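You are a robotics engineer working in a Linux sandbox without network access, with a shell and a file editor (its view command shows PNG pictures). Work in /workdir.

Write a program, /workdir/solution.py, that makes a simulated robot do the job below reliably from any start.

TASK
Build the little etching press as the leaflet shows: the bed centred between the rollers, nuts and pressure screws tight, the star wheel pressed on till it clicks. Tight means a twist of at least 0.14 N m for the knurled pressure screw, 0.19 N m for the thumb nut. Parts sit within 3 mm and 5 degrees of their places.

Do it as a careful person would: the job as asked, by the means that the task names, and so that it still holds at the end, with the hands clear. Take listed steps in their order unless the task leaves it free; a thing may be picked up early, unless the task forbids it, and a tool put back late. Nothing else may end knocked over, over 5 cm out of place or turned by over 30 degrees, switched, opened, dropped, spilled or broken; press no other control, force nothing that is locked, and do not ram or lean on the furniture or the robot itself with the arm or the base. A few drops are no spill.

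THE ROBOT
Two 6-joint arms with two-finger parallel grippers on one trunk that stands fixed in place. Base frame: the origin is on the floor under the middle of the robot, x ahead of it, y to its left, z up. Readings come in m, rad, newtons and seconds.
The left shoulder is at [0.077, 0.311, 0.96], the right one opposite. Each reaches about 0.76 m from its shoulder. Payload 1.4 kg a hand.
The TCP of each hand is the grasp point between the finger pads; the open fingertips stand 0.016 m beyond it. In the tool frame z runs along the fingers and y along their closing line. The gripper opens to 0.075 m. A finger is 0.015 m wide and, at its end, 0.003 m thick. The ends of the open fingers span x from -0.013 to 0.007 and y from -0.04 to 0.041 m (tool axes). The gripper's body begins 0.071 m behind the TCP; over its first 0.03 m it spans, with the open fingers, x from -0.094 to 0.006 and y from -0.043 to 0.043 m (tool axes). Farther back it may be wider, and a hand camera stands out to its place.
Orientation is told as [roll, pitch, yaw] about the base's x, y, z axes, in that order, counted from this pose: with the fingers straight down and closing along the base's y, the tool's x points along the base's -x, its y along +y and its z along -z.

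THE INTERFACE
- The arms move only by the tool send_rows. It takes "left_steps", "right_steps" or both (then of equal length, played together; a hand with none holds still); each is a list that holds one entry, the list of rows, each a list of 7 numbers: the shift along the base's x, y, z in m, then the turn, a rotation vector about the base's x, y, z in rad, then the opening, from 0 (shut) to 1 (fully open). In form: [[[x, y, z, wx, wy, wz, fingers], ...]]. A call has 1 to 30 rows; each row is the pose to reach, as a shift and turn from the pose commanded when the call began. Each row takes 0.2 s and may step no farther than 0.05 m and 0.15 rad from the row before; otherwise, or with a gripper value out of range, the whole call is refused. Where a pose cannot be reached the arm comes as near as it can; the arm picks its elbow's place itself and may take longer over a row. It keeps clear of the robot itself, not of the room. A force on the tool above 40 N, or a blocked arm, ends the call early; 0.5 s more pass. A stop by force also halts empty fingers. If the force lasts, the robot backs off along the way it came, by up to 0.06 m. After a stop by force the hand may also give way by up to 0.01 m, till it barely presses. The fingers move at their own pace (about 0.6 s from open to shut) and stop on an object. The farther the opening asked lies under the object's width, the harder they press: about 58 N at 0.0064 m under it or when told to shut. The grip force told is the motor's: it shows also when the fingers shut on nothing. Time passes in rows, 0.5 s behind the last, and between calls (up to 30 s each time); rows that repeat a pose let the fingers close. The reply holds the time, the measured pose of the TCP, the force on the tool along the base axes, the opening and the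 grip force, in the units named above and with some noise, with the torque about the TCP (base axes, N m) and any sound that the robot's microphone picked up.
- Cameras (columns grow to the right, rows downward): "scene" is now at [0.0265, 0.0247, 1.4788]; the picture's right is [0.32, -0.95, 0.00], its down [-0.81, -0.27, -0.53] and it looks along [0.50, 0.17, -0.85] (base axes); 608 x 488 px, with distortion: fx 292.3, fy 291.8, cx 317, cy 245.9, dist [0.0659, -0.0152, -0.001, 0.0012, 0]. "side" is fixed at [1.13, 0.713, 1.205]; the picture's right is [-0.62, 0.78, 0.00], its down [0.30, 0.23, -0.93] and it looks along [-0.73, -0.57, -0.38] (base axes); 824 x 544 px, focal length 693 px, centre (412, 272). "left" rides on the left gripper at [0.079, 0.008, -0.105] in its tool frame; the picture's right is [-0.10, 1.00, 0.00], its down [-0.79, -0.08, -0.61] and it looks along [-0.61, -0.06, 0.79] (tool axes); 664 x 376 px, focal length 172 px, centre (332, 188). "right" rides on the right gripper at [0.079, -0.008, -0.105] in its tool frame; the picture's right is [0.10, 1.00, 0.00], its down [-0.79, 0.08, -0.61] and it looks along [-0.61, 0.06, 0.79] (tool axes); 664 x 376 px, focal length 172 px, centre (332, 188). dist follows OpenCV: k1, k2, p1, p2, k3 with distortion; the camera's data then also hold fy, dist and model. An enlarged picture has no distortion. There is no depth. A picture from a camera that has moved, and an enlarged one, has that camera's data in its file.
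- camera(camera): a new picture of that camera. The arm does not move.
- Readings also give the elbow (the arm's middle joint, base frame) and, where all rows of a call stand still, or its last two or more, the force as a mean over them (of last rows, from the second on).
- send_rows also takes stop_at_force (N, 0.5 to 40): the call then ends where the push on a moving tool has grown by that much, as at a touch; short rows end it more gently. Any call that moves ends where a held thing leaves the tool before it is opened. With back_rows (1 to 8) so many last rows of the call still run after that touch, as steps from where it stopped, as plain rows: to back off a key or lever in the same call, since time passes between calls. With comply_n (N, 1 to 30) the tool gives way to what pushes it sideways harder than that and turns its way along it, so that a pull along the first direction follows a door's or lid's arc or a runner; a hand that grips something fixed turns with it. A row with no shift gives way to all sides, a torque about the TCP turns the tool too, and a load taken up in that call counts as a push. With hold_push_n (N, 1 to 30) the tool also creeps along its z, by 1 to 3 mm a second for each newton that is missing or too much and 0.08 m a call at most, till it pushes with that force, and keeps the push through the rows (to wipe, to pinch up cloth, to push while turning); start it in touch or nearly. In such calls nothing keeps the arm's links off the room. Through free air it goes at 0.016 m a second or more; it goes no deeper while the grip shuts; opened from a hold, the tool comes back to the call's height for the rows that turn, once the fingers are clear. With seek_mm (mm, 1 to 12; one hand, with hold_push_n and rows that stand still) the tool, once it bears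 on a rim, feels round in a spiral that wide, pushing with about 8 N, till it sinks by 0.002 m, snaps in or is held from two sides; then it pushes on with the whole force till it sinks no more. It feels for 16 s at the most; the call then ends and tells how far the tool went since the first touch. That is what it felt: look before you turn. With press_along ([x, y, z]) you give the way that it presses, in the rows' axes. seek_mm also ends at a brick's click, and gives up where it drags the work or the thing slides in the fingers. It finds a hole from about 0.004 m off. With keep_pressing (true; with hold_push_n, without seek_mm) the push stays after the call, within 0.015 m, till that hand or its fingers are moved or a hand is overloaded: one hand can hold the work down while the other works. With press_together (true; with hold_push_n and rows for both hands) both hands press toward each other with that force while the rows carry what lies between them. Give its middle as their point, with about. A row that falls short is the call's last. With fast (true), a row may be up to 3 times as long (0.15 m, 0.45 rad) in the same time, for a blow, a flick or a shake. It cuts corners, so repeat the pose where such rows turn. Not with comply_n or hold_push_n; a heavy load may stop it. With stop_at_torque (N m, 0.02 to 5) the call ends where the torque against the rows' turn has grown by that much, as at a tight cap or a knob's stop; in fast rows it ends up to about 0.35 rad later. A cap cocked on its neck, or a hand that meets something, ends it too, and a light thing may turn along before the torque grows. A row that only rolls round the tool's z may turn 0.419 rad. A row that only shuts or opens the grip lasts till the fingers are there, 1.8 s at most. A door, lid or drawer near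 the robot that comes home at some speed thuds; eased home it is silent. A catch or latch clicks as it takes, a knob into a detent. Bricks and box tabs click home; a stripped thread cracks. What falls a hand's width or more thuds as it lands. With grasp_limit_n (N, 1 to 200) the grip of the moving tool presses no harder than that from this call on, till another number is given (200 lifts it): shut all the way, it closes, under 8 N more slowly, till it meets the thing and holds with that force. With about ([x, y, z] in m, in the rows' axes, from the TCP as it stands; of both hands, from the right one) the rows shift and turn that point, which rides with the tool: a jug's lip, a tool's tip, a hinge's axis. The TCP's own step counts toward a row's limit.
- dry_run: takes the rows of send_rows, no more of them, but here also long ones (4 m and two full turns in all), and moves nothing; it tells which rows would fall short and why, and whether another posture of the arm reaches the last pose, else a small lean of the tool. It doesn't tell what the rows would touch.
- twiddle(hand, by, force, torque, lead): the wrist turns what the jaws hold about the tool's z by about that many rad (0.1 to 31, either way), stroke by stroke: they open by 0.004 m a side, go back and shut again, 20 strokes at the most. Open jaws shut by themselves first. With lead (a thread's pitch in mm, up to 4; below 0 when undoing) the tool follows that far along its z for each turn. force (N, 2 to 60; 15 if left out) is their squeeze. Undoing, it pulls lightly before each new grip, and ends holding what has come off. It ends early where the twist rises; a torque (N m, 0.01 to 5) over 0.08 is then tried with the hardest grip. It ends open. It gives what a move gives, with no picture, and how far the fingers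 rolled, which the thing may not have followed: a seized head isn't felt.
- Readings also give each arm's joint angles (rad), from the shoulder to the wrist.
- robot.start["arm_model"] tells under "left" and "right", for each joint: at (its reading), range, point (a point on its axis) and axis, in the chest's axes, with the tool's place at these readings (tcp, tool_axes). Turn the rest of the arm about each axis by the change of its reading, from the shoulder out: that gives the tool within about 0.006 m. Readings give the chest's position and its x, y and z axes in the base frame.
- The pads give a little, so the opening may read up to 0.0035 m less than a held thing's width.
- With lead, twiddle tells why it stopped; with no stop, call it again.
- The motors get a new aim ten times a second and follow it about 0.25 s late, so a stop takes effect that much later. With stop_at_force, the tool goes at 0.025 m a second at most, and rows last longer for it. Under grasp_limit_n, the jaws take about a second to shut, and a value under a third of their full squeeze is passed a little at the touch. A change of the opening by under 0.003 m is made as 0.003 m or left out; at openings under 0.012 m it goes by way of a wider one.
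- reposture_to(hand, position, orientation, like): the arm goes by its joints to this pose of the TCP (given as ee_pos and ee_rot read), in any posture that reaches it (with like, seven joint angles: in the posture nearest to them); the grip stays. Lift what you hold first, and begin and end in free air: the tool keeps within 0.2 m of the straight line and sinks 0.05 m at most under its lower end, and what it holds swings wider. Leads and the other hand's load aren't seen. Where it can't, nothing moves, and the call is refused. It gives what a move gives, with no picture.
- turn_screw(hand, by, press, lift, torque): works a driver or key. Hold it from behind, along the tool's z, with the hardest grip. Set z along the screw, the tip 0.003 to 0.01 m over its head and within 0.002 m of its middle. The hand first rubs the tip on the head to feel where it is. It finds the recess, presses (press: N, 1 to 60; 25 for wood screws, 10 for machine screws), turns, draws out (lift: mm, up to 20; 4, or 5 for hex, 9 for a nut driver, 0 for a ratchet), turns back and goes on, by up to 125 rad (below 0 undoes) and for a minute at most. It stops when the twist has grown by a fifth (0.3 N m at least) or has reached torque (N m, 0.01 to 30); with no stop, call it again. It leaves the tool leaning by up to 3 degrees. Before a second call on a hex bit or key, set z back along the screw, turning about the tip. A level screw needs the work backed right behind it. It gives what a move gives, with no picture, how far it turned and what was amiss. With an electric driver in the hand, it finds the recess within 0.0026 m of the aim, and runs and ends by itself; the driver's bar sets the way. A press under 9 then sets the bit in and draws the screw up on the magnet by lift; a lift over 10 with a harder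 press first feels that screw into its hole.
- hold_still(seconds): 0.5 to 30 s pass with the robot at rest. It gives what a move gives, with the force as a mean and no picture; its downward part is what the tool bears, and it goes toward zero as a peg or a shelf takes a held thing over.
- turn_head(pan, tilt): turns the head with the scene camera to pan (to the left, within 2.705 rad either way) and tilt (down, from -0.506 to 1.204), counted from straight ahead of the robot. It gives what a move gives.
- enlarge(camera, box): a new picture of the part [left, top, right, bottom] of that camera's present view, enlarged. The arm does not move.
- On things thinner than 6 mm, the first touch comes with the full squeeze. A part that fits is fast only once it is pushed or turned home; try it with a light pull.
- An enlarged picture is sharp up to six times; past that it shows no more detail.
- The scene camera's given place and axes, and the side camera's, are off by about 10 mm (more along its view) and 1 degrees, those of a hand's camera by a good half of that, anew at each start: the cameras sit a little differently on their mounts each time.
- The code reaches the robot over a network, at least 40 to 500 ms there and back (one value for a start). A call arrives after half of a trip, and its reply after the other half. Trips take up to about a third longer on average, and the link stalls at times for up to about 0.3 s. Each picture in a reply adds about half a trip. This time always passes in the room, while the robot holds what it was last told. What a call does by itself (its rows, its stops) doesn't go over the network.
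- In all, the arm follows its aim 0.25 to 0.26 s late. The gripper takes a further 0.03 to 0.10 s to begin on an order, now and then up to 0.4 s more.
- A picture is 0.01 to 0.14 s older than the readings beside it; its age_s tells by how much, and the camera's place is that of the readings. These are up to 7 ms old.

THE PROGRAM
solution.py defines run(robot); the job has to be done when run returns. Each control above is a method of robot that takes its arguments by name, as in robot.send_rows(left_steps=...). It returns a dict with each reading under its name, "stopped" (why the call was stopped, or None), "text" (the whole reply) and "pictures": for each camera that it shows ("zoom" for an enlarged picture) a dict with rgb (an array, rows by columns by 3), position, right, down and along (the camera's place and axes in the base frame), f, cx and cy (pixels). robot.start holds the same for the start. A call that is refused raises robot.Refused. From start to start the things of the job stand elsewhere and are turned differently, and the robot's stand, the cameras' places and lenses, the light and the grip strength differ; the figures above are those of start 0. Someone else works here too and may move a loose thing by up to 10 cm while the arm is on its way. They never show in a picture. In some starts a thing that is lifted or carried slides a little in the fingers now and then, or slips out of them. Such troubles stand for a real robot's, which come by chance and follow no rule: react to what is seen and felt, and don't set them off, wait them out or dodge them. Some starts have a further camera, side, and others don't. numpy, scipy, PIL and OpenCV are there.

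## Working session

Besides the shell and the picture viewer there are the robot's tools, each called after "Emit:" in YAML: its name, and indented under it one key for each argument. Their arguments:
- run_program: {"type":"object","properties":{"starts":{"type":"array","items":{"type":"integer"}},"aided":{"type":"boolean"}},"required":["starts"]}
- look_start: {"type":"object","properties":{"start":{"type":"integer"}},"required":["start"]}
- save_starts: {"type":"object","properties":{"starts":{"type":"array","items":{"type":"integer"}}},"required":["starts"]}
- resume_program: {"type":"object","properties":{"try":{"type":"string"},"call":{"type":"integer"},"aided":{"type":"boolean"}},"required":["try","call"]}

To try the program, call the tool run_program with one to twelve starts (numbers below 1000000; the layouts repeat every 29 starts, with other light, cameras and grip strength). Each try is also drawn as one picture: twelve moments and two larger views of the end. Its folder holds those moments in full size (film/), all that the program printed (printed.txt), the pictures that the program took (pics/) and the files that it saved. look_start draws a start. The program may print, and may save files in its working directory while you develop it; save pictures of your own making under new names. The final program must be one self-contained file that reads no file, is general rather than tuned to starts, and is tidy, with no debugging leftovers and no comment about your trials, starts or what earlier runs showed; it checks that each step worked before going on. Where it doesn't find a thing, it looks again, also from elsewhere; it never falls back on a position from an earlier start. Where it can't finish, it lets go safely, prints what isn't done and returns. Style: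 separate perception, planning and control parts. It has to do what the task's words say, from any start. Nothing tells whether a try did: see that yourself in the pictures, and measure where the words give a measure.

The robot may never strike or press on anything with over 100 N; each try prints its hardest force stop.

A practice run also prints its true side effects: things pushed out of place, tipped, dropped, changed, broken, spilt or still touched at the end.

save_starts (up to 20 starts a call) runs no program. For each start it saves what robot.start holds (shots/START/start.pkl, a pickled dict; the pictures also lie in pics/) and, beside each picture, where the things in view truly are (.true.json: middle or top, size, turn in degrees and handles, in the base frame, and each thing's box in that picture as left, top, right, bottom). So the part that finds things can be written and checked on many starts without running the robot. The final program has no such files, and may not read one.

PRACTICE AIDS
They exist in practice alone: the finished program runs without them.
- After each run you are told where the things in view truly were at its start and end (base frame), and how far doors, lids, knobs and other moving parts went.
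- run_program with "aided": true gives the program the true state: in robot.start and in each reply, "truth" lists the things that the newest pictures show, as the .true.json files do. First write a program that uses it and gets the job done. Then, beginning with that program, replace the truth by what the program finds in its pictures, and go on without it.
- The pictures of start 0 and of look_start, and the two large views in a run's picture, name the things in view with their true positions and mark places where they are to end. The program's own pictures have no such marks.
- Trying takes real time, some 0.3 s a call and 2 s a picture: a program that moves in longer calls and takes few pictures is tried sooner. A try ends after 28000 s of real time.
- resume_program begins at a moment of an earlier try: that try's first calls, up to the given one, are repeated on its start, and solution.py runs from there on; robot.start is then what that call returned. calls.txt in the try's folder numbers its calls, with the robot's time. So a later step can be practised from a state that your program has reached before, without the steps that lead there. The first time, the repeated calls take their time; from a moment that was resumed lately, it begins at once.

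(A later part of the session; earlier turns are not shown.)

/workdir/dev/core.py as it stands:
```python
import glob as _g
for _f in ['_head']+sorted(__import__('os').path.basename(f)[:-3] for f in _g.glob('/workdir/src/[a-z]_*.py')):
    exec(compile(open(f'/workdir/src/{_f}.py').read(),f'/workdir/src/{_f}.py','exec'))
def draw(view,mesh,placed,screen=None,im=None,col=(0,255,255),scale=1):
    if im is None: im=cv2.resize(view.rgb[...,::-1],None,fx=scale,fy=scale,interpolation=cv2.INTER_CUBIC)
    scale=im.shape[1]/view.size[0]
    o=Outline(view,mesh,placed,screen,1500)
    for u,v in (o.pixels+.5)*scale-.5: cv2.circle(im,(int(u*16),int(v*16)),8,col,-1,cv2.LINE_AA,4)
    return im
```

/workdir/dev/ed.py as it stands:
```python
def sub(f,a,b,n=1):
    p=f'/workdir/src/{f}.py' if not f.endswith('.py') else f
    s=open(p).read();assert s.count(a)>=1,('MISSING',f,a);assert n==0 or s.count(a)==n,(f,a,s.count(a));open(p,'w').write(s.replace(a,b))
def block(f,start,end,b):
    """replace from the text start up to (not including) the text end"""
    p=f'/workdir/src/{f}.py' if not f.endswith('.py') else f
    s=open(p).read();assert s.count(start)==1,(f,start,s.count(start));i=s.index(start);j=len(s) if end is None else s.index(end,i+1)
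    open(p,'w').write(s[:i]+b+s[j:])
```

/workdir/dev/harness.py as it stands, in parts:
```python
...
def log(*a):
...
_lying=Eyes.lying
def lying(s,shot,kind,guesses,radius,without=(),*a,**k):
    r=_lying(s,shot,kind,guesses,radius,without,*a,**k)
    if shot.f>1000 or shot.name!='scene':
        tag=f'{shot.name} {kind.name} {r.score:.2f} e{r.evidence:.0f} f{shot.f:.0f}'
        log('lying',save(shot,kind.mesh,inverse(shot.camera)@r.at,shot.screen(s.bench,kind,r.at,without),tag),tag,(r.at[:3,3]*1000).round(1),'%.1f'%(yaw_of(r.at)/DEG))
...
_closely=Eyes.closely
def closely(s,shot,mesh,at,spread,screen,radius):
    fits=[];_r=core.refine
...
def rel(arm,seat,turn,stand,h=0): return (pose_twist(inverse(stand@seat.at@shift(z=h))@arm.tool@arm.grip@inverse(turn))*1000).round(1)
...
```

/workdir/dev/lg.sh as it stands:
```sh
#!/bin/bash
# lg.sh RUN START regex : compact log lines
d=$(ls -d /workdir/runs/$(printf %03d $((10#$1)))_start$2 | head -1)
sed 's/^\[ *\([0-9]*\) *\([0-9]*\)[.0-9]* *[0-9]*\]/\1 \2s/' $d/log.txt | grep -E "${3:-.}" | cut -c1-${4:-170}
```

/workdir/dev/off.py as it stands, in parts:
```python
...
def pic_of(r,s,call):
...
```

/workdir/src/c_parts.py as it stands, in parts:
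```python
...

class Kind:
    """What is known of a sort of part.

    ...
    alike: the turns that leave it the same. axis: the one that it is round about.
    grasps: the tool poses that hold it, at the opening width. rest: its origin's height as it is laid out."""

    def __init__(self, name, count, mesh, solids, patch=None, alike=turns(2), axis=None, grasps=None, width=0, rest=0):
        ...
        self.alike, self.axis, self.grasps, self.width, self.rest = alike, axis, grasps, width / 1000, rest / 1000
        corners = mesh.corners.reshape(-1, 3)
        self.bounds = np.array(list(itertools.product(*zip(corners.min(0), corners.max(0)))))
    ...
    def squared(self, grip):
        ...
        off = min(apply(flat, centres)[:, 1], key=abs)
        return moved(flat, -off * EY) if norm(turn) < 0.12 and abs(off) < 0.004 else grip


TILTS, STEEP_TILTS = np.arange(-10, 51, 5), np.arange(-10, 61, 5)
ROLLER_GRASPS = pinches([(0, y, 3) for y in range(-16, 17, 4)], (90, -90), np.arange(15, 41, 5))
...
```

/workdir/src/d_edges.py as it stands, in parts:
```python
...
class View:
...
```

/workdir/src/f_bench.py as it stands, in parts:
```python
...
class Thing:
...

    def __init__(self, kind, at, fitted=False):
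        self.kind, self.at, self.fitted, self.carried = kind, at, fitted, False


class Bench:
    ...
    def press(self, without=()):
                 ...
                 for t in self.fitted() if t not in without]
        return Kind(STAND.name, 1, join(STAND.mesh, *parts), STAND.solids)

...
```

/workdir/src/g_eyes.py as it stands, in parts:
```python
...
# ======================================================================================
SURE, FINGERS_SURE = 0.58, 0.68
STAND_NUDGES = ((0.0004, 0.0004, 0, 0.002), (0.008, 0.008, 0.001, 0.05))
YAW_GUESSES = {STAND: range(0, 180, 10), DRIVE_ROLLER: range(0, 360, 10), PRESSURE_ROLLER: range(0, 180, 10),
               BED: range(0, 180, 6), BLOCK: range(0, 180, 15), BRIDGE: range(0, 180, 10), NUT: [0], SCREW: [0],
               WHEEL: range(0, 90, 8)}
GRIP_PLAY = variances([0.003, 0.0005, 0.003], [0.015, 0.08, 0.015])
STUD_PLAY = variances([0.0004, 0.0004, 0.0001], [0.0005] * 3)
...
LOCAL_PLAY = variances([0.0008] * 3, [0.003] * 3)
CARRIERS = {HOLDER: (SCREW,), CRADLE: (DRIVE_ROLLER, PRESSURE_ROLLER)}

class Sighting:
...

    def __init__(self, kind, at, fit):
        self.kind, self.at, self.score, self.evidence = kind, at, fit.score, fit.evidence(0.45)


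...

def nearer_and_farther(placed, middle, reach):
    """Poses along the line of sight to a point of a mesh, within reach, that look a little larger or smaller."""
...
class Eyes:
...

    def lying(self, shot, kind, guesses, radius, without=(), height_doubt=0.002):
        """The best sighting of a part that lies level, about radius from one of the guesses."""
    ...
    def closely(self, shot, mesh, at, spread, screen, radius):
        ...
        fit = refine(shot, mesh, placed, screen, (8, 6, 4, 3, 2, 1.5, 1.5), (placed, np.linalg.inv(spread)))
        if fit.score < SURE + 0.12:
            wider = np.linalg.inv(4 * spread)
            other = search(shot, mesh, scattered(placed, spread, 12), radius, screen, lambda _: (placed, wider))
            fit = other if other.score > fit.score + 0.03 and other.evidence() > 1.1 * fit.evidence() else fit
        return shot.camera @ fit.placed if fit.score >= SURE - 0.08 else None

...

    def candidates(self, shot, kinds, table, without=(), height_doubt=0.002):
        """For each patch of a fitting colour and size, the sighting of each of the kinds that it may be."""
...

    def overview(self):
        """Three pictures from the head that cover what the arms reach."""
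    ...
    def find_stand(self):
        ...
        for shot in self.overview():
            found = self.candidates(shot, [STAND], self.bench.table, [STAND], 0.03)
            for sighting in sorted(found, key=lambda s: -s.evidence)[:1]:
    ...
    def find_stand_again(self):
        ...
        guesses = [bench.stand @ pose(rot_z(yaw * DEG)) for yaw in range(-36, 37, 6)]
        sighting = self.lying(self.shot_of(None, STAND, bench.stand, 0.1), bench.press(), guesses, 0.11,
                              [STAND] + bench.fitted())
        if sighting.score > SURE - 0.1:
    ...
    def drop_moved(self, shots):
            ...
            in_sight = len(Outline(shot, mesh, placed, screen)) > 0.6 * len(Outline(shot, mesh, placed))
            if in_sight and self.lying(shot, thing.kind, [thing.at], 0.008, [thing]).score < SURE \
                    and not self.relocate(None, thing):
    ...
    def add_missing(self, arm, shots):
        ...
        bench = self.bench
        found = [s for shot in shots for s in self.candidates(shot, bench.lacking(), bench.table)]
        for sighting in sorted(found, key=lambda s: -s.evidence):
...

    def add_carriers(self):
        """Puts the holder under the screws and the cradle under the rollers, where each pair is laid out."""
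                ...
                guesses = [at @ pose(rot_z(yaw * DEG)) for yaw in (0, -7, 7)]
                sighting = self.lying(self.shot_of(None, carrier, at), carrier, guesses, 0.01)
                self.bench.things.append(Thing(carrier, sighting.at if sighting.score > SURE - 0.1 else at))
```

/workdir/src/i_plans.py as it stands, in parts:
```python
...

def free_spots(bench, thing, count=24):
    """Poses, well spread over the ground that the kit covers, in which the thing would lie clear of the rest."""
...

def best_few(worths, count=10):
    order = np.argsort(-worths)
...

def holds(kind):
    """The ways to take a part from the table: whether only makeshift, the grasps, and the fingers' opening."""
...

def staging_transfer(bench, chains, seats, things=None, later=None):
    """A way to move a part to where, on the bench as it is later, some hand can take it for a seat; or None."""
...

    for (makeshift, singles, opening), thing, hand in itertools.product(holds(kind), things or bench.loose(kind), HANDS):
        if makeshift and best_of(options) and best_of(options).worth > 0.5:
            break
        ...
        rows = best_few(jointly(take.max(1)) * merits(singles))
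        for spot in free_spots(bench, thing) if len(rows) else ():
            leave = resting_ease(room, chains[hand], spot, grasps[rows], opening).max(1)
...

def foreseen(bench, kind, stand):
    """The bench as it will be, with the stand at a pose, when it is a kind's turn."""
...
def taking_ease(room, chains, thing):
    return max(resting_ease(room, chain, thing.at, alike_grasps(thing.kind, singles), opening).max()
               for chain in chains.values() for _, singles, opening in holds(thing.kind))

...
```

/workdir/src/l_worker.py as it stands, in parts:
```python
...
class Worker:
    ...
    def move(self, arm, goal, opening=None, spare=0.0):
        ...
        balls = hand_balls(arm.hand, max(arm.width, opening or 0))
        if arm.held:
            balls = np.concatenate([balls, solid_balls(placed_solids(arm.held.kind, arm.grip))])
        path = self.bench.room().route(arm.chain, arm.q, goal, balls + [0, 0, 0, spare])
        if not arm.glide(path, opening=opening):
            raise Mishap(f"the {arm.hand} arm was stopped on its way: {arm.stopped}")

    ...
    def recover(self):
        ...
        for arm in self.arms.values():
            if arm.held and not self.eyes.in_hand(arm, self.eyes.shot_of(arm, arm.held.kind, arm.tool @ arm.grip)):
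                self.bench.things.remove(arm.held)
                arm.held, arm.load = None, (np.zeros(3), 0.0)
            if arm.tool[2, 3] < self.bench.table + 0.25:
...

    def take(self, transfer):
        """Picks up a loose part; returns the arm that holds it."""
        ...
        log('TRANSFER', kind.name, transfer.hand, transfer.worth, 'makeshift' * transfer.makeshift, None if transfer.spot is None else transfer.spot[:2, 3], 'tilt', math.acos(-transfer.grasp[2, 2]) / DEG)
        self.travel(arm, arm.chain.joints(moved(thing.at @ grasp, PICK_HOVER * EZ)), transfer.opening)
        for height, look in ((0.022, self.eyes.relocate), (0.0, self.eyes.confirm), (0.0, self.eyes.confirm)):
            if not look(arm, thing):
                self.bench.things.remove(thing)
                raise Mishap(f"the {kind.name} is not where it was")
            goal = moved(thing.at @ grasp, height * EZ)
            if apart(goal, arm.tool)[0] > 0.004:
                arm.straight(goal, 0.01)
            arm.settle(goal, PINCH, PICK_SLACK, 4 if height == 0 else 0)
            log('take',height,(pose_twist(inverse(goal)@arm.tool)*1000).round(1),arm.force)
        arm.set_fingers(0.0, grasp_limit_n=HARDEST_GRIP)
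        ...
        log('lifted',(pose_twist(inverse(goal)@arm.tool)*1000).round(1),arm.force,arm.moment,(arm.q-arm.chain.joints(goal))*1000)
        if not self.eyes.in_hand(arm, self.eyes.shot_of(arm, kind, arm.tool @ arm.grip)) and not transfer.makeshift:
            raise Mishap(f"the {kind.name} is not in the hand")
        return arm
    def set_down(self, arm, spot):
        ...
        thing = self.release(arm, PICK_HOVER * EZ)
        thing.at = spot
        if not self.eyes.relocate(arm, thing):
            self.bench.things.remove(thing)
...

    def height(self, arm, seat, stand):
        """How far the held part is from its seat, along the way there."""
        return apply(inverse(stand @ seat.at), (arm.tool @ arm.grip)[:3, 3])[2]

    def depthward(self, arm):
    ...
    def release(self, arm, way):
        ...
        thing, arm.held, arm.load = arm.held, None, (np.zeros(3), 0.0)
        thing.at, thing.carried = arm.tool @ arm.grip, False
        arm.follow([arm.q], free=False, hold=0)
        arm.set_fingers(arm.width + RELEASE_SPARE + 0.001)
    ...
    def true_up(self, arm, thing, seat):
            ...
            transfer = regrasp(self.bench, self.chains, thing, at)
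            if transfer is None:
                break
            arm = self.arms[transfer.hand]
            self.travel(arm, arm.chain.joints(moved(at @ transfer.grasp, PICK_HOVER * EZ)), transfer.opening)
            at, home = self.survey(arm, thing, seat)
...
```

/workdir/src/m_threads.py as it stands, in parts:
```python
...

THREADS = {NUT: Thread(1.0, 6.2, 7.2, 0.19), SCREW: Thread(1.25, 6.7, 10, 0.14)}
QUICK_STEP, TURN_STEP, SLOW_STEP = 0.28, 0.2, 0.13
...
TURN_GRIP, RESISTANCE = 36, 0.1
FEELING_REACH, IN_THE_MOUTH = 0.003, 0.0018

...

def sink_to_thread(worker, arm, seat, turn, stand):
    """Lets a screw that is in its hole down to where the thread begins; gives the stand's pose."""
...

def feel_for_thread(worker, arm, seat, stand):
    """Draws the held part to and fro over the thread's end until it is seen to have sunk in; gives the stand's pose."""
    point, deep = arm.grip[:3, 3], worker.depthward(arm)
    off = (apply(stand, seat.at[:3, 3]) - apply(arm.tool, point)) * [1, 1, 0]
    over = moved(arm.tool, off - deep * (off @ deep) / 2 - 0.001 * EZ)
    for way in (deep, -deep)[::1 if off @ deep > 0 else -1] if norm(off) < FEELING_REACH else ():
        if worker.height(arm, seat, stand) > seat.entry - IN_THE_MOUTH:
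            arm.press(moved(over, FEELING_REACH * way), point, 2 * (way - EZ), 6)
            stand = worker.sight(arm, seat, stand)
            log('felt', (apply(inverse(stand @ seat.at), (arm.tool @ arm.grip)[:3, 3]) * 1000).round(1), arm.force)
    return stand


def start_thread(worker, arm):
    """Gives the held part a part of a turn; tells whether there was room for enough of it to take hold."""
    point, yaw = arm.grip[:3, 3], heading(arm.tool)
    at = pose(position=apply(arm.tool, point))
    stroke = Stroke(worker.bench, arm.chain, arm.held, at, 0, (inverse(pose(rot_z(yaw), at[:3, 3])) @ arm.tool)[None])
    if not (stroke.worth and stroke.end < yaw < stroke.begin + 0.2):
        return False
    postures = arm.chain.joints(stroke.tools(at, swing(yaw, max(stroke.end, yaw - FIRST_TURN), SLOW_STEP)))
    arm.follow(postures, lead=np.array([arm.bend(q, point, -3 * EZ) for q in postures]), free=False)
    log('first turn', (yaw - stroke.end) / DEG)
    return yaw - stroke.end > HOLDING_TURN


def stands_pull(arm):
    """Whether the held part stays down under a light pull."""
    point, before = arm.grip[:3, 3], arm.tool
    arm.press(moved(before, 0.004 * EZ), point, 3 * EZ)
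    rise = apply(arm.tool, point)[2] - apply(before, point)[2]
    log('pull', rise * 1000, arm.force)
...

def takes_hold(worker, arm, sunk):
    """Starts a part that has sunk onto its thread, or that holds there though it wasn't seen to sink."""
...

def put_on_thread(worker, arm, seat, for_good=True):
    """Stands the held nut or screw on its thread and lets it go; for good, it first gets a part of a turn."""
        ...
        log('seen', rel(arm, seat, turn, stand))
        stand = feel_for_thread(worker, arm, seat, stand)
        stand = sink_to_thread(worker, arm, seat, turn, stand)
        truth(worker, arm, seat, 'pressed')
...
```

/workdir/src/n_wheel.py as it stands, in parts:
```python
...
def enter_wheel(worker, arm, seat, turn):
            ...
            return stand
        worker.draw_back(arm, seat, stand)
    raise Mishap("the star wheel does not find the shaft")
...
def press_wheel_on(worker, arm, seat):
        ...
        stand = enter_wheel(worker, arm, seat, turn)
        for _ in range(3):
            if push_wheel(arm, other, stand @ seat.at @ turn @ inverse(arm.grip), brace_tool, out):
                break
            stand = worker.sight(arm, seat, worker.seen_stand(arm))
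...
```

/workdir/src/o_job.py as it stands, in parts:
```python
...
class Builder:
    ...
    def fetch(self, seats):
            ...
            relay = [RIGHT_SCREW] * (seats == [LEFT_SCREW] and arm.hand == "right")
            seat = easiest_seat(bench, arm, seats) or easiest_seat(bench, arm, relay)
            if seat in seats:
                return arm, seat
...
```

```bash
cd /workdir/dev; for s in 1 9 17; do ./lg.sh 40 $s 'EXP' 100 | grep -A2 sweep | grep -v '^--' | sed 's/.*EXP *//; s/\] \[.*/]/' | paste - - - | cut -c1-120; done | head -12; for s in 5 8 21 22; do ./lg.sh 41 $s 'first turn|released' 40 | awk '{printf "%s ", $3=="first" ? int($5) : "|"}'; echo; done
```

```text
sweep 1.500 before [1.4, -0.6, 8.7]	1 [5.5, -1.2, 9.0]	-1 [-1.2, -0.1, 7.6]
sweep -1.500 before [-0.7, -0.3, 6.4]	1 [-0.0, -0.0, 6.6]	-1 [-1.0, -0.1, 6.5]
sweep 2.200 before [2.1, 0.1, 8.7]	1 [6.9, -0.6, 8.6]	-1 [-1.4, -0.1, 7.6]
sweep -2.200 before [-2.4, -0.5, 8.4]	1 [-0.2, -0.1, 6.0]	-1 [-1.6, 0.1, 6.5]
sweep 1.200 before [1.6, -1.0, 8.4]	1 [7.1, -2.4, 8.9]	-1 [0.4, 0.1, 7.7]
sweep -1.200 before [-0.0, -0.0, 5.9]	1 [-0.2, -0.1, 6.0]	-1 [-0.2, 0.1, 5.8]
sweep 1.500 before [1.1, -0.3, 8.3]	1 [4.9, -1.8, 8.3]	-1 [-1.3, 0.2, 6.1]
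sweep -1.500 before [-0.6, -0.1, 6.1]	1 [0.4, 0.0, 6.1]	-1 [-1.0, 0.1, 6.3]
sweep 1.500 before [2.1, 1.5, 8.5]	1 [6.3, 4.9, 8.4]	-1 [-0.1, -0.2, 6.5]
sweep -1.500 before [0.2, 0.2, 6.6]	1 [-0.1, 0.2, 6.2]	-1 [-0.4, -0.8, 6.4]
sweep 2.200 before [2.0, 1.6, 8.1]	1 [5.7, 3.8, 8.2]	-1 [-0.1, -0.3, 6.4]
sweep -2.200 before [-0.6, -2.0, 8.2]	1 [-0.3, -0.3, 6.3]	-1 [-0.4, -0.8, 6.3]
83 | 52 | 29 | 110 117 | | 81 | 52 | 
46 | 35 | 70 | 33 | 61 | 84 | 
70 | 50 | 32 | 4 | 47 | 57 | | 
121 119 104 117 115 103 103 74 | 84 | 41 | 31 | 44 | 68 | | 
```

```bash
cd /workdir/dev; python - <<'E'
from ed import *
block('m_threads','def sink_to_thread','def start_thread','''def feel_for_thread(worker, arm, seat, stand):
    """Draws the held part to and fro over the thread's end until it sinks in or is held from the sides.

    Gives the stand's pose and whether it came to that."""
    point, deep, off = arm.grip[:3, 3], worker.depthward(arm), worker.offset(arm, seat, stand)
    over = moved(arm.tool, deep * (off @ deep) / 2 - off * [1, 1, 0] - 0.001 * EZ)
    for way in (-deep, deep)[::1 if off @ deep > 0 else -1] * 2:
        if off[2] < seat.entry - IN_THE_MOUTH:
            break
        arm.press(moved(over, FEELING_REACH * way), point, 2 * (way - EZ), 6)
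        stand = worker.sight(arm, seat, stand)
        before, off = off, worker.offset(arm, seat, stand)
        log('felt', (off * 1000).round(1), arm.force)
        if norm((off - before)[:2]) < THREAD_PLAY and norm(off[:2]) < FEELING_REACH:
            return stand, True
    return stand, off[2] < seat.entry - IN_THE_MOUTH


def sink_to_thread(worker, arm, seat, turn, stand):
    """Lets a part that is on its stud or in its hole down to where the thread begins; tells whether it got there."""
    thread = THREADS[seat.kind]
    for force in (1.5, 3):
        if worker.height(arm, seat, stand) > thread.amiss - 0.0008:
            goal = moved(stand @ seat.at @ turn @ inverse(arm.grip), (thread.catch - 0.001) * EZ)
            arm.press(goal, arm.grip[:3, 3], -force * EZ)
            stand = worker.sight(arm, seat, stand)
            log('sink', rel(arm, seat, turn, stand), arm.force)
    return worker.height(arm, seat, stand) < thread.amiss


''')
block('m_threads','def takes_hold','def put_on_thread','')
block('m_threads','''        stand = feel_for_thread(worker, arm, seat, stand)
''','''        worker.draw_back''','''        stand, found = feel_for_thread(worker, arm, seat, stand)
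        if found and sink_to_thread(worker, arm, seat, turn, stand) and not (for_good and start_thread(worker, arm)):
            break
        if for_good and stands_pull(arm):
            break
''')
sub('m_threads','FEELING_REACH, IN_THE_MOUTH = 0.003, 0.0018','FEELING_REACH, IN_THE_MOUTH, THREAD_PLAY = 0.003, 0.0027, 0.0018')
sub('m_threads','Thread(1.0, 6.2, 7.2, 0.19)','Thread(1.0, 6.2, 8, 0.19)')
sub('l_worker','''    def height(self, arm, seat, stand):
        """How far the held part is from its seat, along the way there."""
        return apply(inverse(stand @ seat.at), (arm.tool @ arm.grip)[:3, 3])[2]
''','''    def offset(self, arm, seat, stand):
        return (arm.tool @ arm.grip - stand @ seat.at)[:3, 3]

    def height(self, arm, seat, stand):
        """How far the held part is from its seat, along the way there."""
        return self.offset(arm, seat, stand) @ stand[:3, :3] @ seat.out
''')
sub('l_worker','''            if apart(goal, arm.tool)[0] > 0.004:
                arm.straight(goal, 0.006)''','''            if np.any(np.greater(apart(goal, arm.tool), (0.004, 0.15))):
                arm.straight(goal, 0.006 + 0.02 * apart(goal, arm.tool)[1])''')
block('g_eyes','''        if fit.score < SURE + 0.12:
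            wider''','''        return shot.camera @ fit.placed if fit.score >= SURE - 0.08''','''        for good, width, count in ((SURE + 0.12, 1, 12), (SURE + 0.02, 3, 80)):
            if fit.score < good:
                prior = placed, np.linalg.inv(4 * width * spread)
                other = search(shot, mesh, scattered(placed, width * spread, count), radius, screen, lambda _: prior, 2 + width)
                fit = other if other.score > fit.score + 0.03 and other.evidence() > 1.1 * fit.evidence() else fit
''')
E
sed -n '/^def search/,$p' ../src/d_edges.py; cat > t11.py <<'E'
from off import *
for call in (125,126):
    b=state(41,20,'mishap125');w=b.worker;arm=w.arms['left'];mount=w.calibration.mount('left');g=arm.grip
    harness_log=print;import harness;harness.log=print
    shot=Shot(pic_of(41,20,call),'left',w.calibration,[gripper_screen(arm.width).at(inverse(mount))]);t=time.time();print(w.eyes.in_hand(arm,shot),time.time()-t)
E
python t11.py
```

```text
def search(view, mesh, guesses, radius, screen=None, prior=None, tries=3):
    """The best fit from several guesses, each of which may be radius metres off sideways.

    prior, if given, makes a prior for refine from a pose."""
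    slid = sorted((slide(view, mesh, g, radius * view.f / g[2, 3], screen) for g in guesses), key=lambda s: -s[1])
    fits = [refine(view, mesh, placed, screen, (6, 4, 3, 2, 1.5, 1.5), prior and prior(placed))
            for placed, _ in slid[:tries]]
    return max(fits, key=Fit.evidence)
close 1 left bed 0.74 n947 f283 [ -1.6   0.5 -13.6 -37.3  65.2   3.6]
True 0.977567195892334
close 2 left bed 0.73 n956 f285 [ -1.6   0.6 -13.5 -37.2  66.    3.2]
True 0.9035284519195557
```

```bash
cd /workdir/dev; python - <<'E'
from ed import *
sub('c_parts','''class Kind:
''','''class Rest:
    """A way for a part to lie on the table, with the point spot of it over the place.

    turn: from upright, in degrees. yaws: those worth trying. lift: by what bears it, in mm."""

    def __init__(self, mesh, spot, turn, yaws, lift=0):
        self.turn, self.yaws, self.lift = np.array(turn) * DEG, np.array(yaws) * DEG, lift / 1000
        self.axes = rot(self.turn)
        x, y, z = self.axes @ spot
        self.at = pose(self.axes, (-x, -y, self.lift - (mesh.corners @ self.axes[2]).min()))
        self.height = z + self.at[2, 3]

    def poses(self, place, yaws=None):
        return [flat_pose(*place, yaw) @ self.at for yaw in (self.yaws if yaws is None else yaws)]

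    def levelled(self, at):
        """The nearest pose in which the part lies exactly this way."""
        yaw = yaw_of(at[:3, :3] @ self.axes.T) if len(self.yaws) > 1 else 0
        return pose(rot_z(yaw) @ self.axes, at[:3, 3])


class Kind:
''')
block('c_parts','''    grasps: the tool poses that hold it''','''        corners = mesh.corners''','''    grasps: the tool poses that hold it, at the opening width. rests: how it is laid out, and how else it may lie."""

    def __init__(self, name, count, mesh, solids, rests, patch=(None, 0, 0, 0), alike=turns(2), axis=None, grasps=None,
                 width=0):
        self.name, self.count, self.mesh, self.solids, self.patch = name, count, mesh, solids, patch[:3]
        self.alike, self.axis, self.grasps, self.width, self.spot = alike, axis, grasps, width / 1000, patch[3] / 1000 * EZ
        self.rests = [Rest(mesh, self.spot, *rest) for rest in rests]
        self.on_table = next((rest for rest in self.rests if not rest.lift), None)
''')
sub('c_parts','if norm(turn) < 0.12 and abs(off)','if norm(turn) < min(0.12, 0.004 / self.radius) and abs(off)')
block('c_parts','TILTS, STEEP_TILTS =',None,'''def upright(period=1, step=1, lift=0):
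    return (0, 0, 0), range(0, period, step), lift


def tipped(degrees, axis=EY, period=360):
    return degrees * axis, range(0, period, 15)


TILTS, STEEP_TILTS, ALL_ROUND = np.arange(-10, 51, 5), np.arange(-10, 61, 5), np.arange(-180, 180, 7.5)
ROLLER_GRASPS = pinches([(0, y, 3) for y in range(-16, 17, 4)], (90, -90), np.arange(15, 41, 5))
STAND = Kind("stand", 1, stand_mesh(), both_ways(
    box((-54, 54), (52, 66), (0, 150)), box((-80, 80), (52, 66), (0, 34)), box((78, 90), (-46, 46), (0, 89)),
    rod(5, 150, 172, mm(44, 59)), rod(5, 150, 172, mm(-44, 59))) + [box((-112, 112), (-66, 66), (0, 15))],
    [upright(180, 10, lift=2.5)], ("green", 9000, 50000, 50))
DRIVE_ROLLER = Kind("long drive roller", 1, roller_mesh(90.3), [rod(18, -45, 45, Z_TO_Y), rod(6, -90, 66, Z_TO_Y)],
                    [upright(360, 10, lift=7), upright(360, 10)], ("steel", 500, 3500, 8), turns(48, 1), 1,
                    ROLLER_GRASPS, 36)
PRESSURE_ROLLER = Kind("short pressure roller", 1, roller_mesh(66), [rod(18, -45, 45, Z_TO_Y), rod(6, -66, 66, Z_TO_Y)],
                       [upright(180, 10, lift=7), upright(180, 10)], ("steel", 500, 3500, 8),
                       np.concatenate([turns(48, 1), HALF_TURN @ turns(48, 1)]), 1, ROLLER_GRASPS, 36)
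BED = Kind("bed", 1, bed_mesh(), [box((-110, 110), (-50, 50), (0, 5))] + both_ways(box((99, 109), (-25, 25), (0, 22))),
           [upright(180, 6)], ("brown", 7000, 30000, 5), grasps=pinches([(-104, 0, 19)], (90, -90), TILTS), width=10)
BLOCK = Kind("bearing block", 2, block_mesh(), [box((-13, 13), (-11.5, 11.5), (0, 28))],
             [upright(180, 15), tipped(21.5), tipped(90, period=180), tipped(90, EX, 180)], ("brass", 120, 1600, 14),
             np.concatenate([turns(2), turns(2) @ turns(2, 1)[1]]), grasps=pinches([(0, 0, 24.5)], (0,), TILTS), width=23)
BRIDGE = Kind("bridge", 2, bridge_mesh(), [box((-51, 51), (-7, 7), (0, 11), 4), rod(9.5, 0, 16)],
              [upright(180, 10), tipped(90, EX), tipped(179, EX, 180)], ("red", 500, 4000, 9),
              grasps=pinches([(x, 0, 11.5) for x in (0, -22, -44)], (0,), TILTS[:-1]), width=22)
NUT = Kind("thumb nut", 4, nut_mesh(), [rod(13, 5, 15), rod(7.6, 0, 5)],
           [upright(), tipped(42.5), tipped(90), tipped(179, period=1)], ("brass", 120, 1600, 10), turns(36), 2,
           pinches([(0, 0, 11)], (0,), STEEP_TILTS), 26)
SCREW = Kind("pressure screw", 2, screw_mesh(), [rod(14.7, 39, 51), rod(4, 0, 39), rod(8, 17, 21)],
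             [upright(lift=2), tipped(74), tipped(90), tipped(179, period=1)], ("black", 200, 1400, 45), turns(36), 2,
             pinches([(0, 0, 45)], (0,), np.arange(-10, 76, 5)), 29)
WHEEL = Kind("star wheel", 1, wheel_mesh(), [rod(13, 0, 27)] + both_ways(
    rod(3.5, 0, 50, mm(0, 0, 7.5) @ Z_TO_X), rod(3.5, 0, 50, mm(0, 0, 7.5) @ Z_TO_Y),
    rod(7.7, 0, 15.5, mm(54.5)), rod(7.7, 0, 15.5, mm(0, 54.5))), [upright(90, 8)], ("green", 250, 1400, 16), turns(36), 2,
    pinches([(0, 0, 24)], (0,), TILTS), 26)
HOLDER = Kind("screw holder", 1, prism(rectangle(52, 22, 3.5, 2), 0, 19.5), [box((-52, 52), (-22, 22), (0, 20))],
              [upright(180, 10)])
CRADLE = Kind("roller cradle", 1, cradle_mesh(),
              both_ways(box((-70, 70), (31, 41), (0, 14))) + [box((-10, 10), (-31, 31), (0, 6))], [upright(180, 10)])
MAKESHIFT_GRASPS = {
    BLOCK: (pinches([(0, 0, 20)], range(0, 180, 10), (0, 15, 30, 40, 45, 50, 55)), 0.048),
    BRIDGE: (np.concatenate([pinches([(0, 0, 12)], range(0, 180, 6), (0, 15, 30, 40, 45, 50, 54), NAIL),
                             pinches([(-48, 0, 3)], range(-24, 25, 8), (30, 40, 45, 50), NAIL)]), 0.04)}
FALLEN_GRASPS = {
    BLOCK: (pinches([(0, 0, 14)], (0, 90), ALL_ROUND), 0.044),
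    BRIDGE: (np.concatenate([pinches([(-22, 0, 4)], (0,), ALL_ROUND),
                             mm(-22, 0, 6) @ UPRIGHT @ pinches([(0, 0, 0)], (0, 180), ALL_ROUND)]), 0.036),
    NUT: (pinches([(0, 0, 9)], (0,), ALL_ROUND, (PINCH + NAIL) / 2), 0.042),
    SCREW: (pinches([(0, 0, 44)], (0,), ALL_ROUND, (PINCH + NAIL) / 2), 0.045)}
PARTS = (DRIVE_ROLLER, PRESSURE_ROLLER, BED, BLOCK, BRIDGE, NUT, SCREW, WHEEL)
''')
sub('c_parts','''             np.concatenate([turns(2), turns(2) @ turns(2, 1)[1]]), grasps=''','''             grasps=''')
sub('f_bench','''    def __init__(self, kind, at, fitted=False):
        self.kind, self.at, self.fitted, self.carried = kind, at, fitted, False
''','''    def __init__(self, kind, at, fitted=False, rest=None):
        self.kind, self.at, self.fitted, self.carried, self.rest = kind, at, fitted, False, rest or kind.rests[0]

    @property
    def fallen(self):
        return self.rest.turn.any()
''')
sub('f_bench','join(STAND.mesh, *parts), STAND.solids)','join(STAND.mesh, *parts), STAND.solids, [])')
block('g_eyes','YAW_GUESSES = {','GRIP_PLAY =','')
sub('g_eyes','SURE, FINGERS_SURE = 0.58, 0.68','SURE, FINGERS_SURE, BEYOND_DOUBT = 0.58, 0.68, 0.72')
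sub('g_eyes','''    def __init__(self, kind, at, fit):
        self.kind, self.at, self.score, self.evidence = kind, at, fit.score, fit.evidence(0.45)
''','''    def __init__(self, kind, rest, at, fit):
        self.kind, self.rest, self.at, self.score, self.evidence = kind, rest, at, fit.score, fit.evidence(0.45)

    def beats(self, other):
        return self.score > other.score + 0.04 and self.evidence > other.evidence + 0.15 * abs(other.evidence)
''')
sub('g_eyes','''def nearer_and_farther''','''def as_it_rests(spread, rest):
    """A covariance of twists, given in the table's axes, in those of a part."""
    carry = adjoint(pose(rest.axes.T))
    return carry @ spread @ carry.T


def nearer_and_farther''')
block('g_eyes','    def lying(self','    def closely(','''    def lying(self, shot, kind, rest, guesses, radius, without=(), height_doubt=0.002):
        """The best sighting of a part that rests in a given way, about radius from one of the guesses."""
        back, height = inverse(shot.camera), guesses[0][2, 3]
        belief = np.linalg.inv(as_it_rests(variances([0.03, 0.03, height_doubt], [0.015, 0.015, 0.3]), rest))

        def level(placed):
            place = shot.cast(shot.project(placed[:3, 3]), height)
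            return back @ rest.levelled(pose((shot.camera @ placed)[:3, :3], place)), belief

        screen = shot.screen(self.bench, kind, guesses[0], without)
        fit = search(shot, kind.mesh, [back @ g for g in guesses], radius, screen, level)
        return Sighting(kind, rest, rest.levelled(shot.camera @ fit.placed), fit)

    def around(self, shot, kind, rest, pixel, table, radius, without=(), height_doubt=0.002):
        """The best sighting, at any yaw, of a part whose patch is about a pixel."""
        x, y, _ = shot.cast(pixel, table + rest.height)
        return self.lying(shot, kind, rest, rest.poses((x, y, table)), radius, without, height_doubt)

    def reconsider(self, shot, sighting, radius, without=()):
        """The sighting or, if that is doubtful, a clearly better one of the part as it lies in any way."""
        kind, spot = sighting.kind, apply(sighting.at, sighting.kind.spot)
        if sighting.score > BEYOND_DOUBT or spot[2] > self.bench.table + 0.07:
            return sighting
        others = [self.around(shot, kind, rest, shot.pixels(spot), self.bench.table, radius, without, 0.003)
                  for rest in kind.rests]
        return max((s for s in others if s.beats(sighting)), key=lambda s: s.evidence, default=sighting)

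    def relocate(self, arm, thing, radius=0.015):
        """Looks for a loose part about where it is believed to be; tells whether it is there."""
        kind, rest, shot = thing.kind, thing.rest, self.shot_of(arm, thing.kind, thing.at, radius)
        guesses = [turned_about(rest.levelled(thing.at), thing.at[:3, 3], yaw * DEG * EZ) for yaw in (0, -5, 5)]
        sighting = self.lying(shot, kind, rest, guesses[:len(rest.yaws)], radius, [thing], 0.003)
        sighting = self.reconsider(shot, sighting, radius, [thing])
        found = sighting.score >= SURE and not self.crowded(sighting, [thing])
        if found:
            thing.at, thing.rest = sighting.at, sighting.rest
        return found

    def crowded(self, sighting, without=()):
        """Whether a sighting is where another thing is known to be."""
        return any(kind not in CARRIERS and overlapping(sighting.kind, sighting.at, kind, at)
                   for kind, at in self.bench.placed(without))

    def confirm(self, arm, thing):
        """Measures anew a loose part that this camera has just seen; tells whether it still is there."""
        kind, shot = thing.kind, self.shot_of(arm, thing.kind, thing.at)
        at = self.closely(shot, kind.mesh, thing.at, as_it_rests(LYING_PLAY, thing.rest),
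                          shot.screen(self.bench, kind, thing.at, [thing]), 0.004)
        if at is None or apart(at, thing.at)[0] > 0.006:
            return self.relocate(arm, thing)
        thing.at = thing.rest.levelled(at)
        return True

''')
block('g_eyes','    def candidates(self','    def overview(','''    def candidates(self, shot, kinds, rests, without=(), height_doubt=0.002):
        """For each patch of a fitting colour and size, the sightings of the kinds in a slice of their rests."""
        patches, found = shot.patches(self.bench.table), []
        for kind in kinds:
            colour, least, most = kind.patch
            for (pixel, area), rest in itertools.product(patches.get(colour, ()), kind.rests[rests]):
                if least < area * 1e6 < most:
                    found.append(self.around(shot, kind, rest, pixel, self.bench.table, 0.008 + 0.35 * kind.radius,
                                             without, height_doubt))
        return [s for s in found if s.score > SURE - 0.1]

''')
sub('g_eyes','self.candidates(shot, [STAND], self.bench.table, [STAND], 0.03)','self.candidates(shot, [STAND], AS_LAID_OUT, [STAND], 0.03)')
sub('g_eyes','CARRIERS = {','AS_LAID_OUT, OTHERWISE = slice(1), slice(1, None)\nCARRIERS = {')
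sub('g_eyes','''bench.press(), guesses, 0.11,
''','''bench.press(), STAND.rests[0], guesses, 0.11,
''')
sub('g_eyes','self.lying(shot, thing.kind, [thing.at], 0.008, [thing])','self.lying(shot, thing.kind, thing.rest, [thing.at], 0.008, [thing])')
block('g_eyes','''        found = [s for shot in shots for s in self.candidates(shot, bench.lacking()''','    def add_carriers','''        for rests in (AS_LAID_OUT, OTHERWISE):
            found = [s for shot in shots for s in self.candidates(shot, bench.lacking(), rests)] if bench.lacking() else []
            looked = []
            for sighting in sorted(found, key=lambda s: -s.evidence):
                kind, spot = sighting.kind, apply(sighting.at, sighting.kind.spot)
                if kind not in bench.lacking() or self.crowded(sighting) \\
                        or any(patch == kind.patch and norm(spot - other) < 0.008 for patch, other in looked):
                    continue
                looked.append((kind.patch, spot))
                best = self.identify(self.shot_of(arm, kind, sighting.at), kind.patch, spot)
                if best.score >= SURE and best.kind in bench.lacking() and not self.crowded(best):
                    bench.things.append(Thing(best.kind, best.at, rest=best.rest))
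                    log('ADDED', best.kind.name, best.at[:3, 3] * 1000, best.rest.turn / DEG, best.score)

    def identify(self, shot, patch, spot):
        """The best sighting at a spot of any of the parts that show such a patch."""
        rivals = [self.around(shot, kind, kind.rests[0], shot.pixels(spot), self.bench.table, 0.012)
                  for kind in PARTS if kind.patch == patch]
        if max(rival.score for rival in rivals) < BEYOND_DOUBT:
            rivals = [self.reconsider(shot, rival, 0.012) for rival in rivals]
        return max(rivals, key=lambda s: s.evidence)

''')
sub('g_eyes','carrier, guesses, 0.01)','carrier, carrier.rests[0], guesses, 0.01)')
sub('g_eyes','''    def reconsider(self, shot, sighting, radius, without=()):
        """The sighting or, if that is doubtful, a clearly better one of the part as it lies in any way."""
        kind, spot = sighting.kind, apply(sighting.at, sighting.kind.spot)
''','''    def reconsider(self, shot, sighting, spot, radius, without=()):
        """The sighting or, if that is doubtful, a clearly better one of the part as it lies in any way at a spot."""
        kind = sighting.kind
''')
sub('g_eyes','self.reconsider(shot, sighting, radius, [thing])','self.reconsider(shot, sighting, apply(thing.at, kind.spot), radius, [thing])')
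sub('g_eyes','self.reconsider(shot, rival, 0.012)','self.reconsider(shot, rival, spot, 0.012)')
# planning
block('i_plans','def free_spots','def best_few','''def free_spots(bench, thing, rest, count=24):
    """Poses, well spread over the ground that the kit covers, in which the thing would rest clear of all else."""
    kind, room = thing.kind, bench.room([thing])
    grid = np.array([(x, y, bench.table) for x in np.arange(0.2, 0.66, 0.02) for y in np.arange(-0.4, 0.6, 0.02)])
    grid = grid[bench.covers(grid) & (room.gap(grid[:, None], min(kind.radius, 0.035)) > 0.025)]
    chosen = [int(np.linalg.norm(grid - [0.36, bench.stand[1, 3], bench.table], axis=1).argmin())] if len(grid) else []
    while 0 < len(chosen) < min(count, len(grid)):
        chosen.append(int(np.linalg.norm(grid[:, None] - grid[chosen], axis=2).min(1).argmax()))
    balls, yaws = solid_balls(kind.solids), np.arange(0, rest.yaws.max() + 0.01, 30 * DEG)
    spots = [spot for place in grid[chosen] for spot in rest.poses(place, yaws)]
    return [spot for spot in spots if room.gap(apply(spot, balls[:, :3]), balls[:, 3]) > 0.015]


def aside_spot(bench, chain, thing, grasp, width):
    """The spot at which a hand most easily leaves what it holds; for want of a better, where that came from."""
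    spots, room = [thing.at] + free_spots(bench, thing, thing.kind.on_table), bench.room()
    eases = [resting_ease(room, chain, spot, thing.kind.alike @ grasp, width + RELEASE_SPARE).max() for spot in spots]
    eases[0] *= 0.01 if thing.kind is SCREW else 1
    return spots[int(np.argmax(eases))]


''')
block('i_plans','def holds(kind)','def staging_transfer','''def holds(thing):
    """The ways to take a part from the table: whether only makeshift, the grasps, and the fingers' opening."""
    kind, others = thing.kind, FALLEN_GRASPS if thing.fallen else MAKESHIFT_GRASPS
    return [(False, kind.grasps, kind.width + PICK_SPARE)] + ([(True, *others[kind])] if kind in others else [])


''')
sub('i_plans','''    for (makeshift, singles, opening), thing, hand in itertools.product(holds(kind), things or bench.loose(kind), HANDS):
''','''    ways = sorted(((*way, thing) for thing in things or bench.loose(kind) for way in holds(thing)), key=lambda w: w[0])
    for (makeshift, singles, opening, thing), hand in itertools.product(ways, HANDS):
''')
sub('i_plans','for spot in free_spots(bench, thing) if len(rows)','for spot in free_spots(bench, thing, kind.on_table) if len(rows)')
sub('i_plans','in holds(thing.kind))','in holds(thing))')
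sub('i_plans','''def foreseen(''','''def righting_transfer(bench, chains, seats):
    """A way to turn a fallen part most of the way up or, failing that, to bring it nearer to a hand; or None."""
    kind, options = seats[0].kind, []
    fallen = [thing for thing in bench.loose(kind) if thing.fallen]
    for angle in (78, 64, 50, 0):
        for thing, chain in itertools.product(fallen, chains.values()):
            (singles, opening), room = FALLEN_GRASPS[kind], bench.room([thing])
            grasps, way = alike_grasps(kind, singles), kind.on_table.turn - thing.rest.turn
            turn = thing.rest.turn + unit(way) * min(angle * DEG, norm(way))
            take = resting_ease(room, chain, thing.at, grasps, opening)
            rows = np.flatnonzero(take.max(1) > FEASIBLE)
            landing = Rest(kind.mesh, kind.spot, turn / DEG, range(360))
            for spot in free_spots(bench, thing, landing, 12) if len(rows) else ():
                worth = jointly(take[rows].max(1), resting_ease(room, chain, spot, grasps[rows], opening).max(1))
                worth *= 1 - 2 * abs(norm((spot[:3, 3] - chain.shoulder)[:2]) - 0.35)
                k = rows[worth.argmax()]
                options.append(Transfer(worth.max(), chain.hand, thing, grasps[k, middling(take[k])], None, spot, True))
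        if best_of(options):
            log('righting', angle)
            break
    return best_of(options)


def foreseen(''')
sub('o_job','''        for _ in range(3):
            plans = (direct_transfer, relay_transfer if kind is SCREW else staging_transfer)
''','''        for _ in range(6):
            plans = (direct_transfer, relay_transfer, staging_transfer, righting_transfer)
''')
sub('o_job','''            if transfer is None:
                self.make_room()
                continue
''','''            if transfer is None:
                self.make_room()
                break
''')
sub('l_worker','''        thing.at = spot
        if not self.eyes.relocate(arm, thing):''','''        thing.at, thing.rest = spot, min(kind.rests, key=lambda rest: abs(rest.axes[2, 2] - spot[2, 2]) + rest.lift)
        if not self.eyes.relocate(arm, thing, 0.02):''')
sub('l_worker','''                raise Mishap(f"the {kind.name} is not where it was")
            goal = moved(thing.at @ grasp, height * EZ)
''','''                raise Mishap(f"the {kind.name} is not where it was")
            grasp = min(kind.alike @ grasp, key=lambda g: apart(thing.at @ g, planned)[1])
            goal = moved(thing.at @ grasp, height * EZ)
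            if apart(goal, planned)[1] > 0.25:
                raise Mishap(f"the {kind.name} does not lie as it seemed to")
''')
sub('l_worker','''        self.travel(arm, arm.chain.joints(moved(thing.at @ grasp, PICK_HOVER * EZ)), transfer.opening)
''','''        planned = thing.at @ grasp
        self.travel(arm, arm.chain.joints(moved(planned, PICK_HOVER * EZ)), transfer.opening)
''')
sub('l_worker','''        thing.at, thing.carried = arm.tool @ arm.grip, False
''','''        thing.at, thing.carried, thing.rest = arm.tool @ arm.grip, False, thing.kind.rests[0]
''')
sub('l_worker','''            if arm.held and not self.eyes.in_hand(arm, self.eyes.shot_of(arm, arm.held.kind, arm.tool @ arm.grip)):
                self.bench.things.remove(arm.held)
''','''            if arm.held:
                arm.set_fingers(0.0)
            if arm.held and arm.width < 0.004:
                self.bench.things.remove(arm.held)
''')
sub('l_worker','''        if not self.eyes.in_hand(arm, self.eyes.shot_of(arm, kind, arm.tool @ arm.grip)) and not transfer.makeshift:
''','''        if arm.width < 0.004 or not self.sees_grip(arm) and not transfer.makeshift:
''')
sub('l_worker','''    def take(self''','''    def sees_grip(self, arm):
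        return self.eyes.in_hand(arm, self.eyes.shot_of(arm, arm.held.kind, arm.tool @ arm.grip))

    def take(self''')
sub('o_job','''            seat = easiest_seat(bench, arm, seats) or easiest_seat(bench, arm, relay)
''','''            seat = worker.sees_grip(arm) and (easiest_seat(bench, arm, seats) or easiest_seat(bench, arm, relay))
''')
sub('/workdir/dev/harness.py','''def lying(s,shot,kind,guesses,radius,without=(),*a,**k):
    r=_lying(s,shot,kind,guesses,radius,without,*a,**k)
    if shot.f>1000 or shot.name!='scene':
        tag=f'{shot.name} {kind.name} {r.score''','''def lying(s,shot,kind,rest,guesses,radius,without=(),*a,**k):
    r=_lying(s,shot,kind,rest,guesses,radius,without,*a,**k)
    if (shot.f>1000 or shot.name!='scene') and (r.score>.45 or len(guesses)<4 and not rest.turn.any()):
        tag=f'{shot.name} {kind.name} r{norm(rest.turn)/DEG:.0f} {r.score''')
E
grep -n "\.rest\b" ../src/*.py | grep -v "thing.rest\|self.rest\|sighting.rest\|best.rest" ; grep -n YAW_GUESSES ../src/*.py; python p4.py 1 2
```

```text
1 roller l 1.28 (0.46,0.48) 11s
2 bridge l* 0.59 (0.58,0.32) 3s
```

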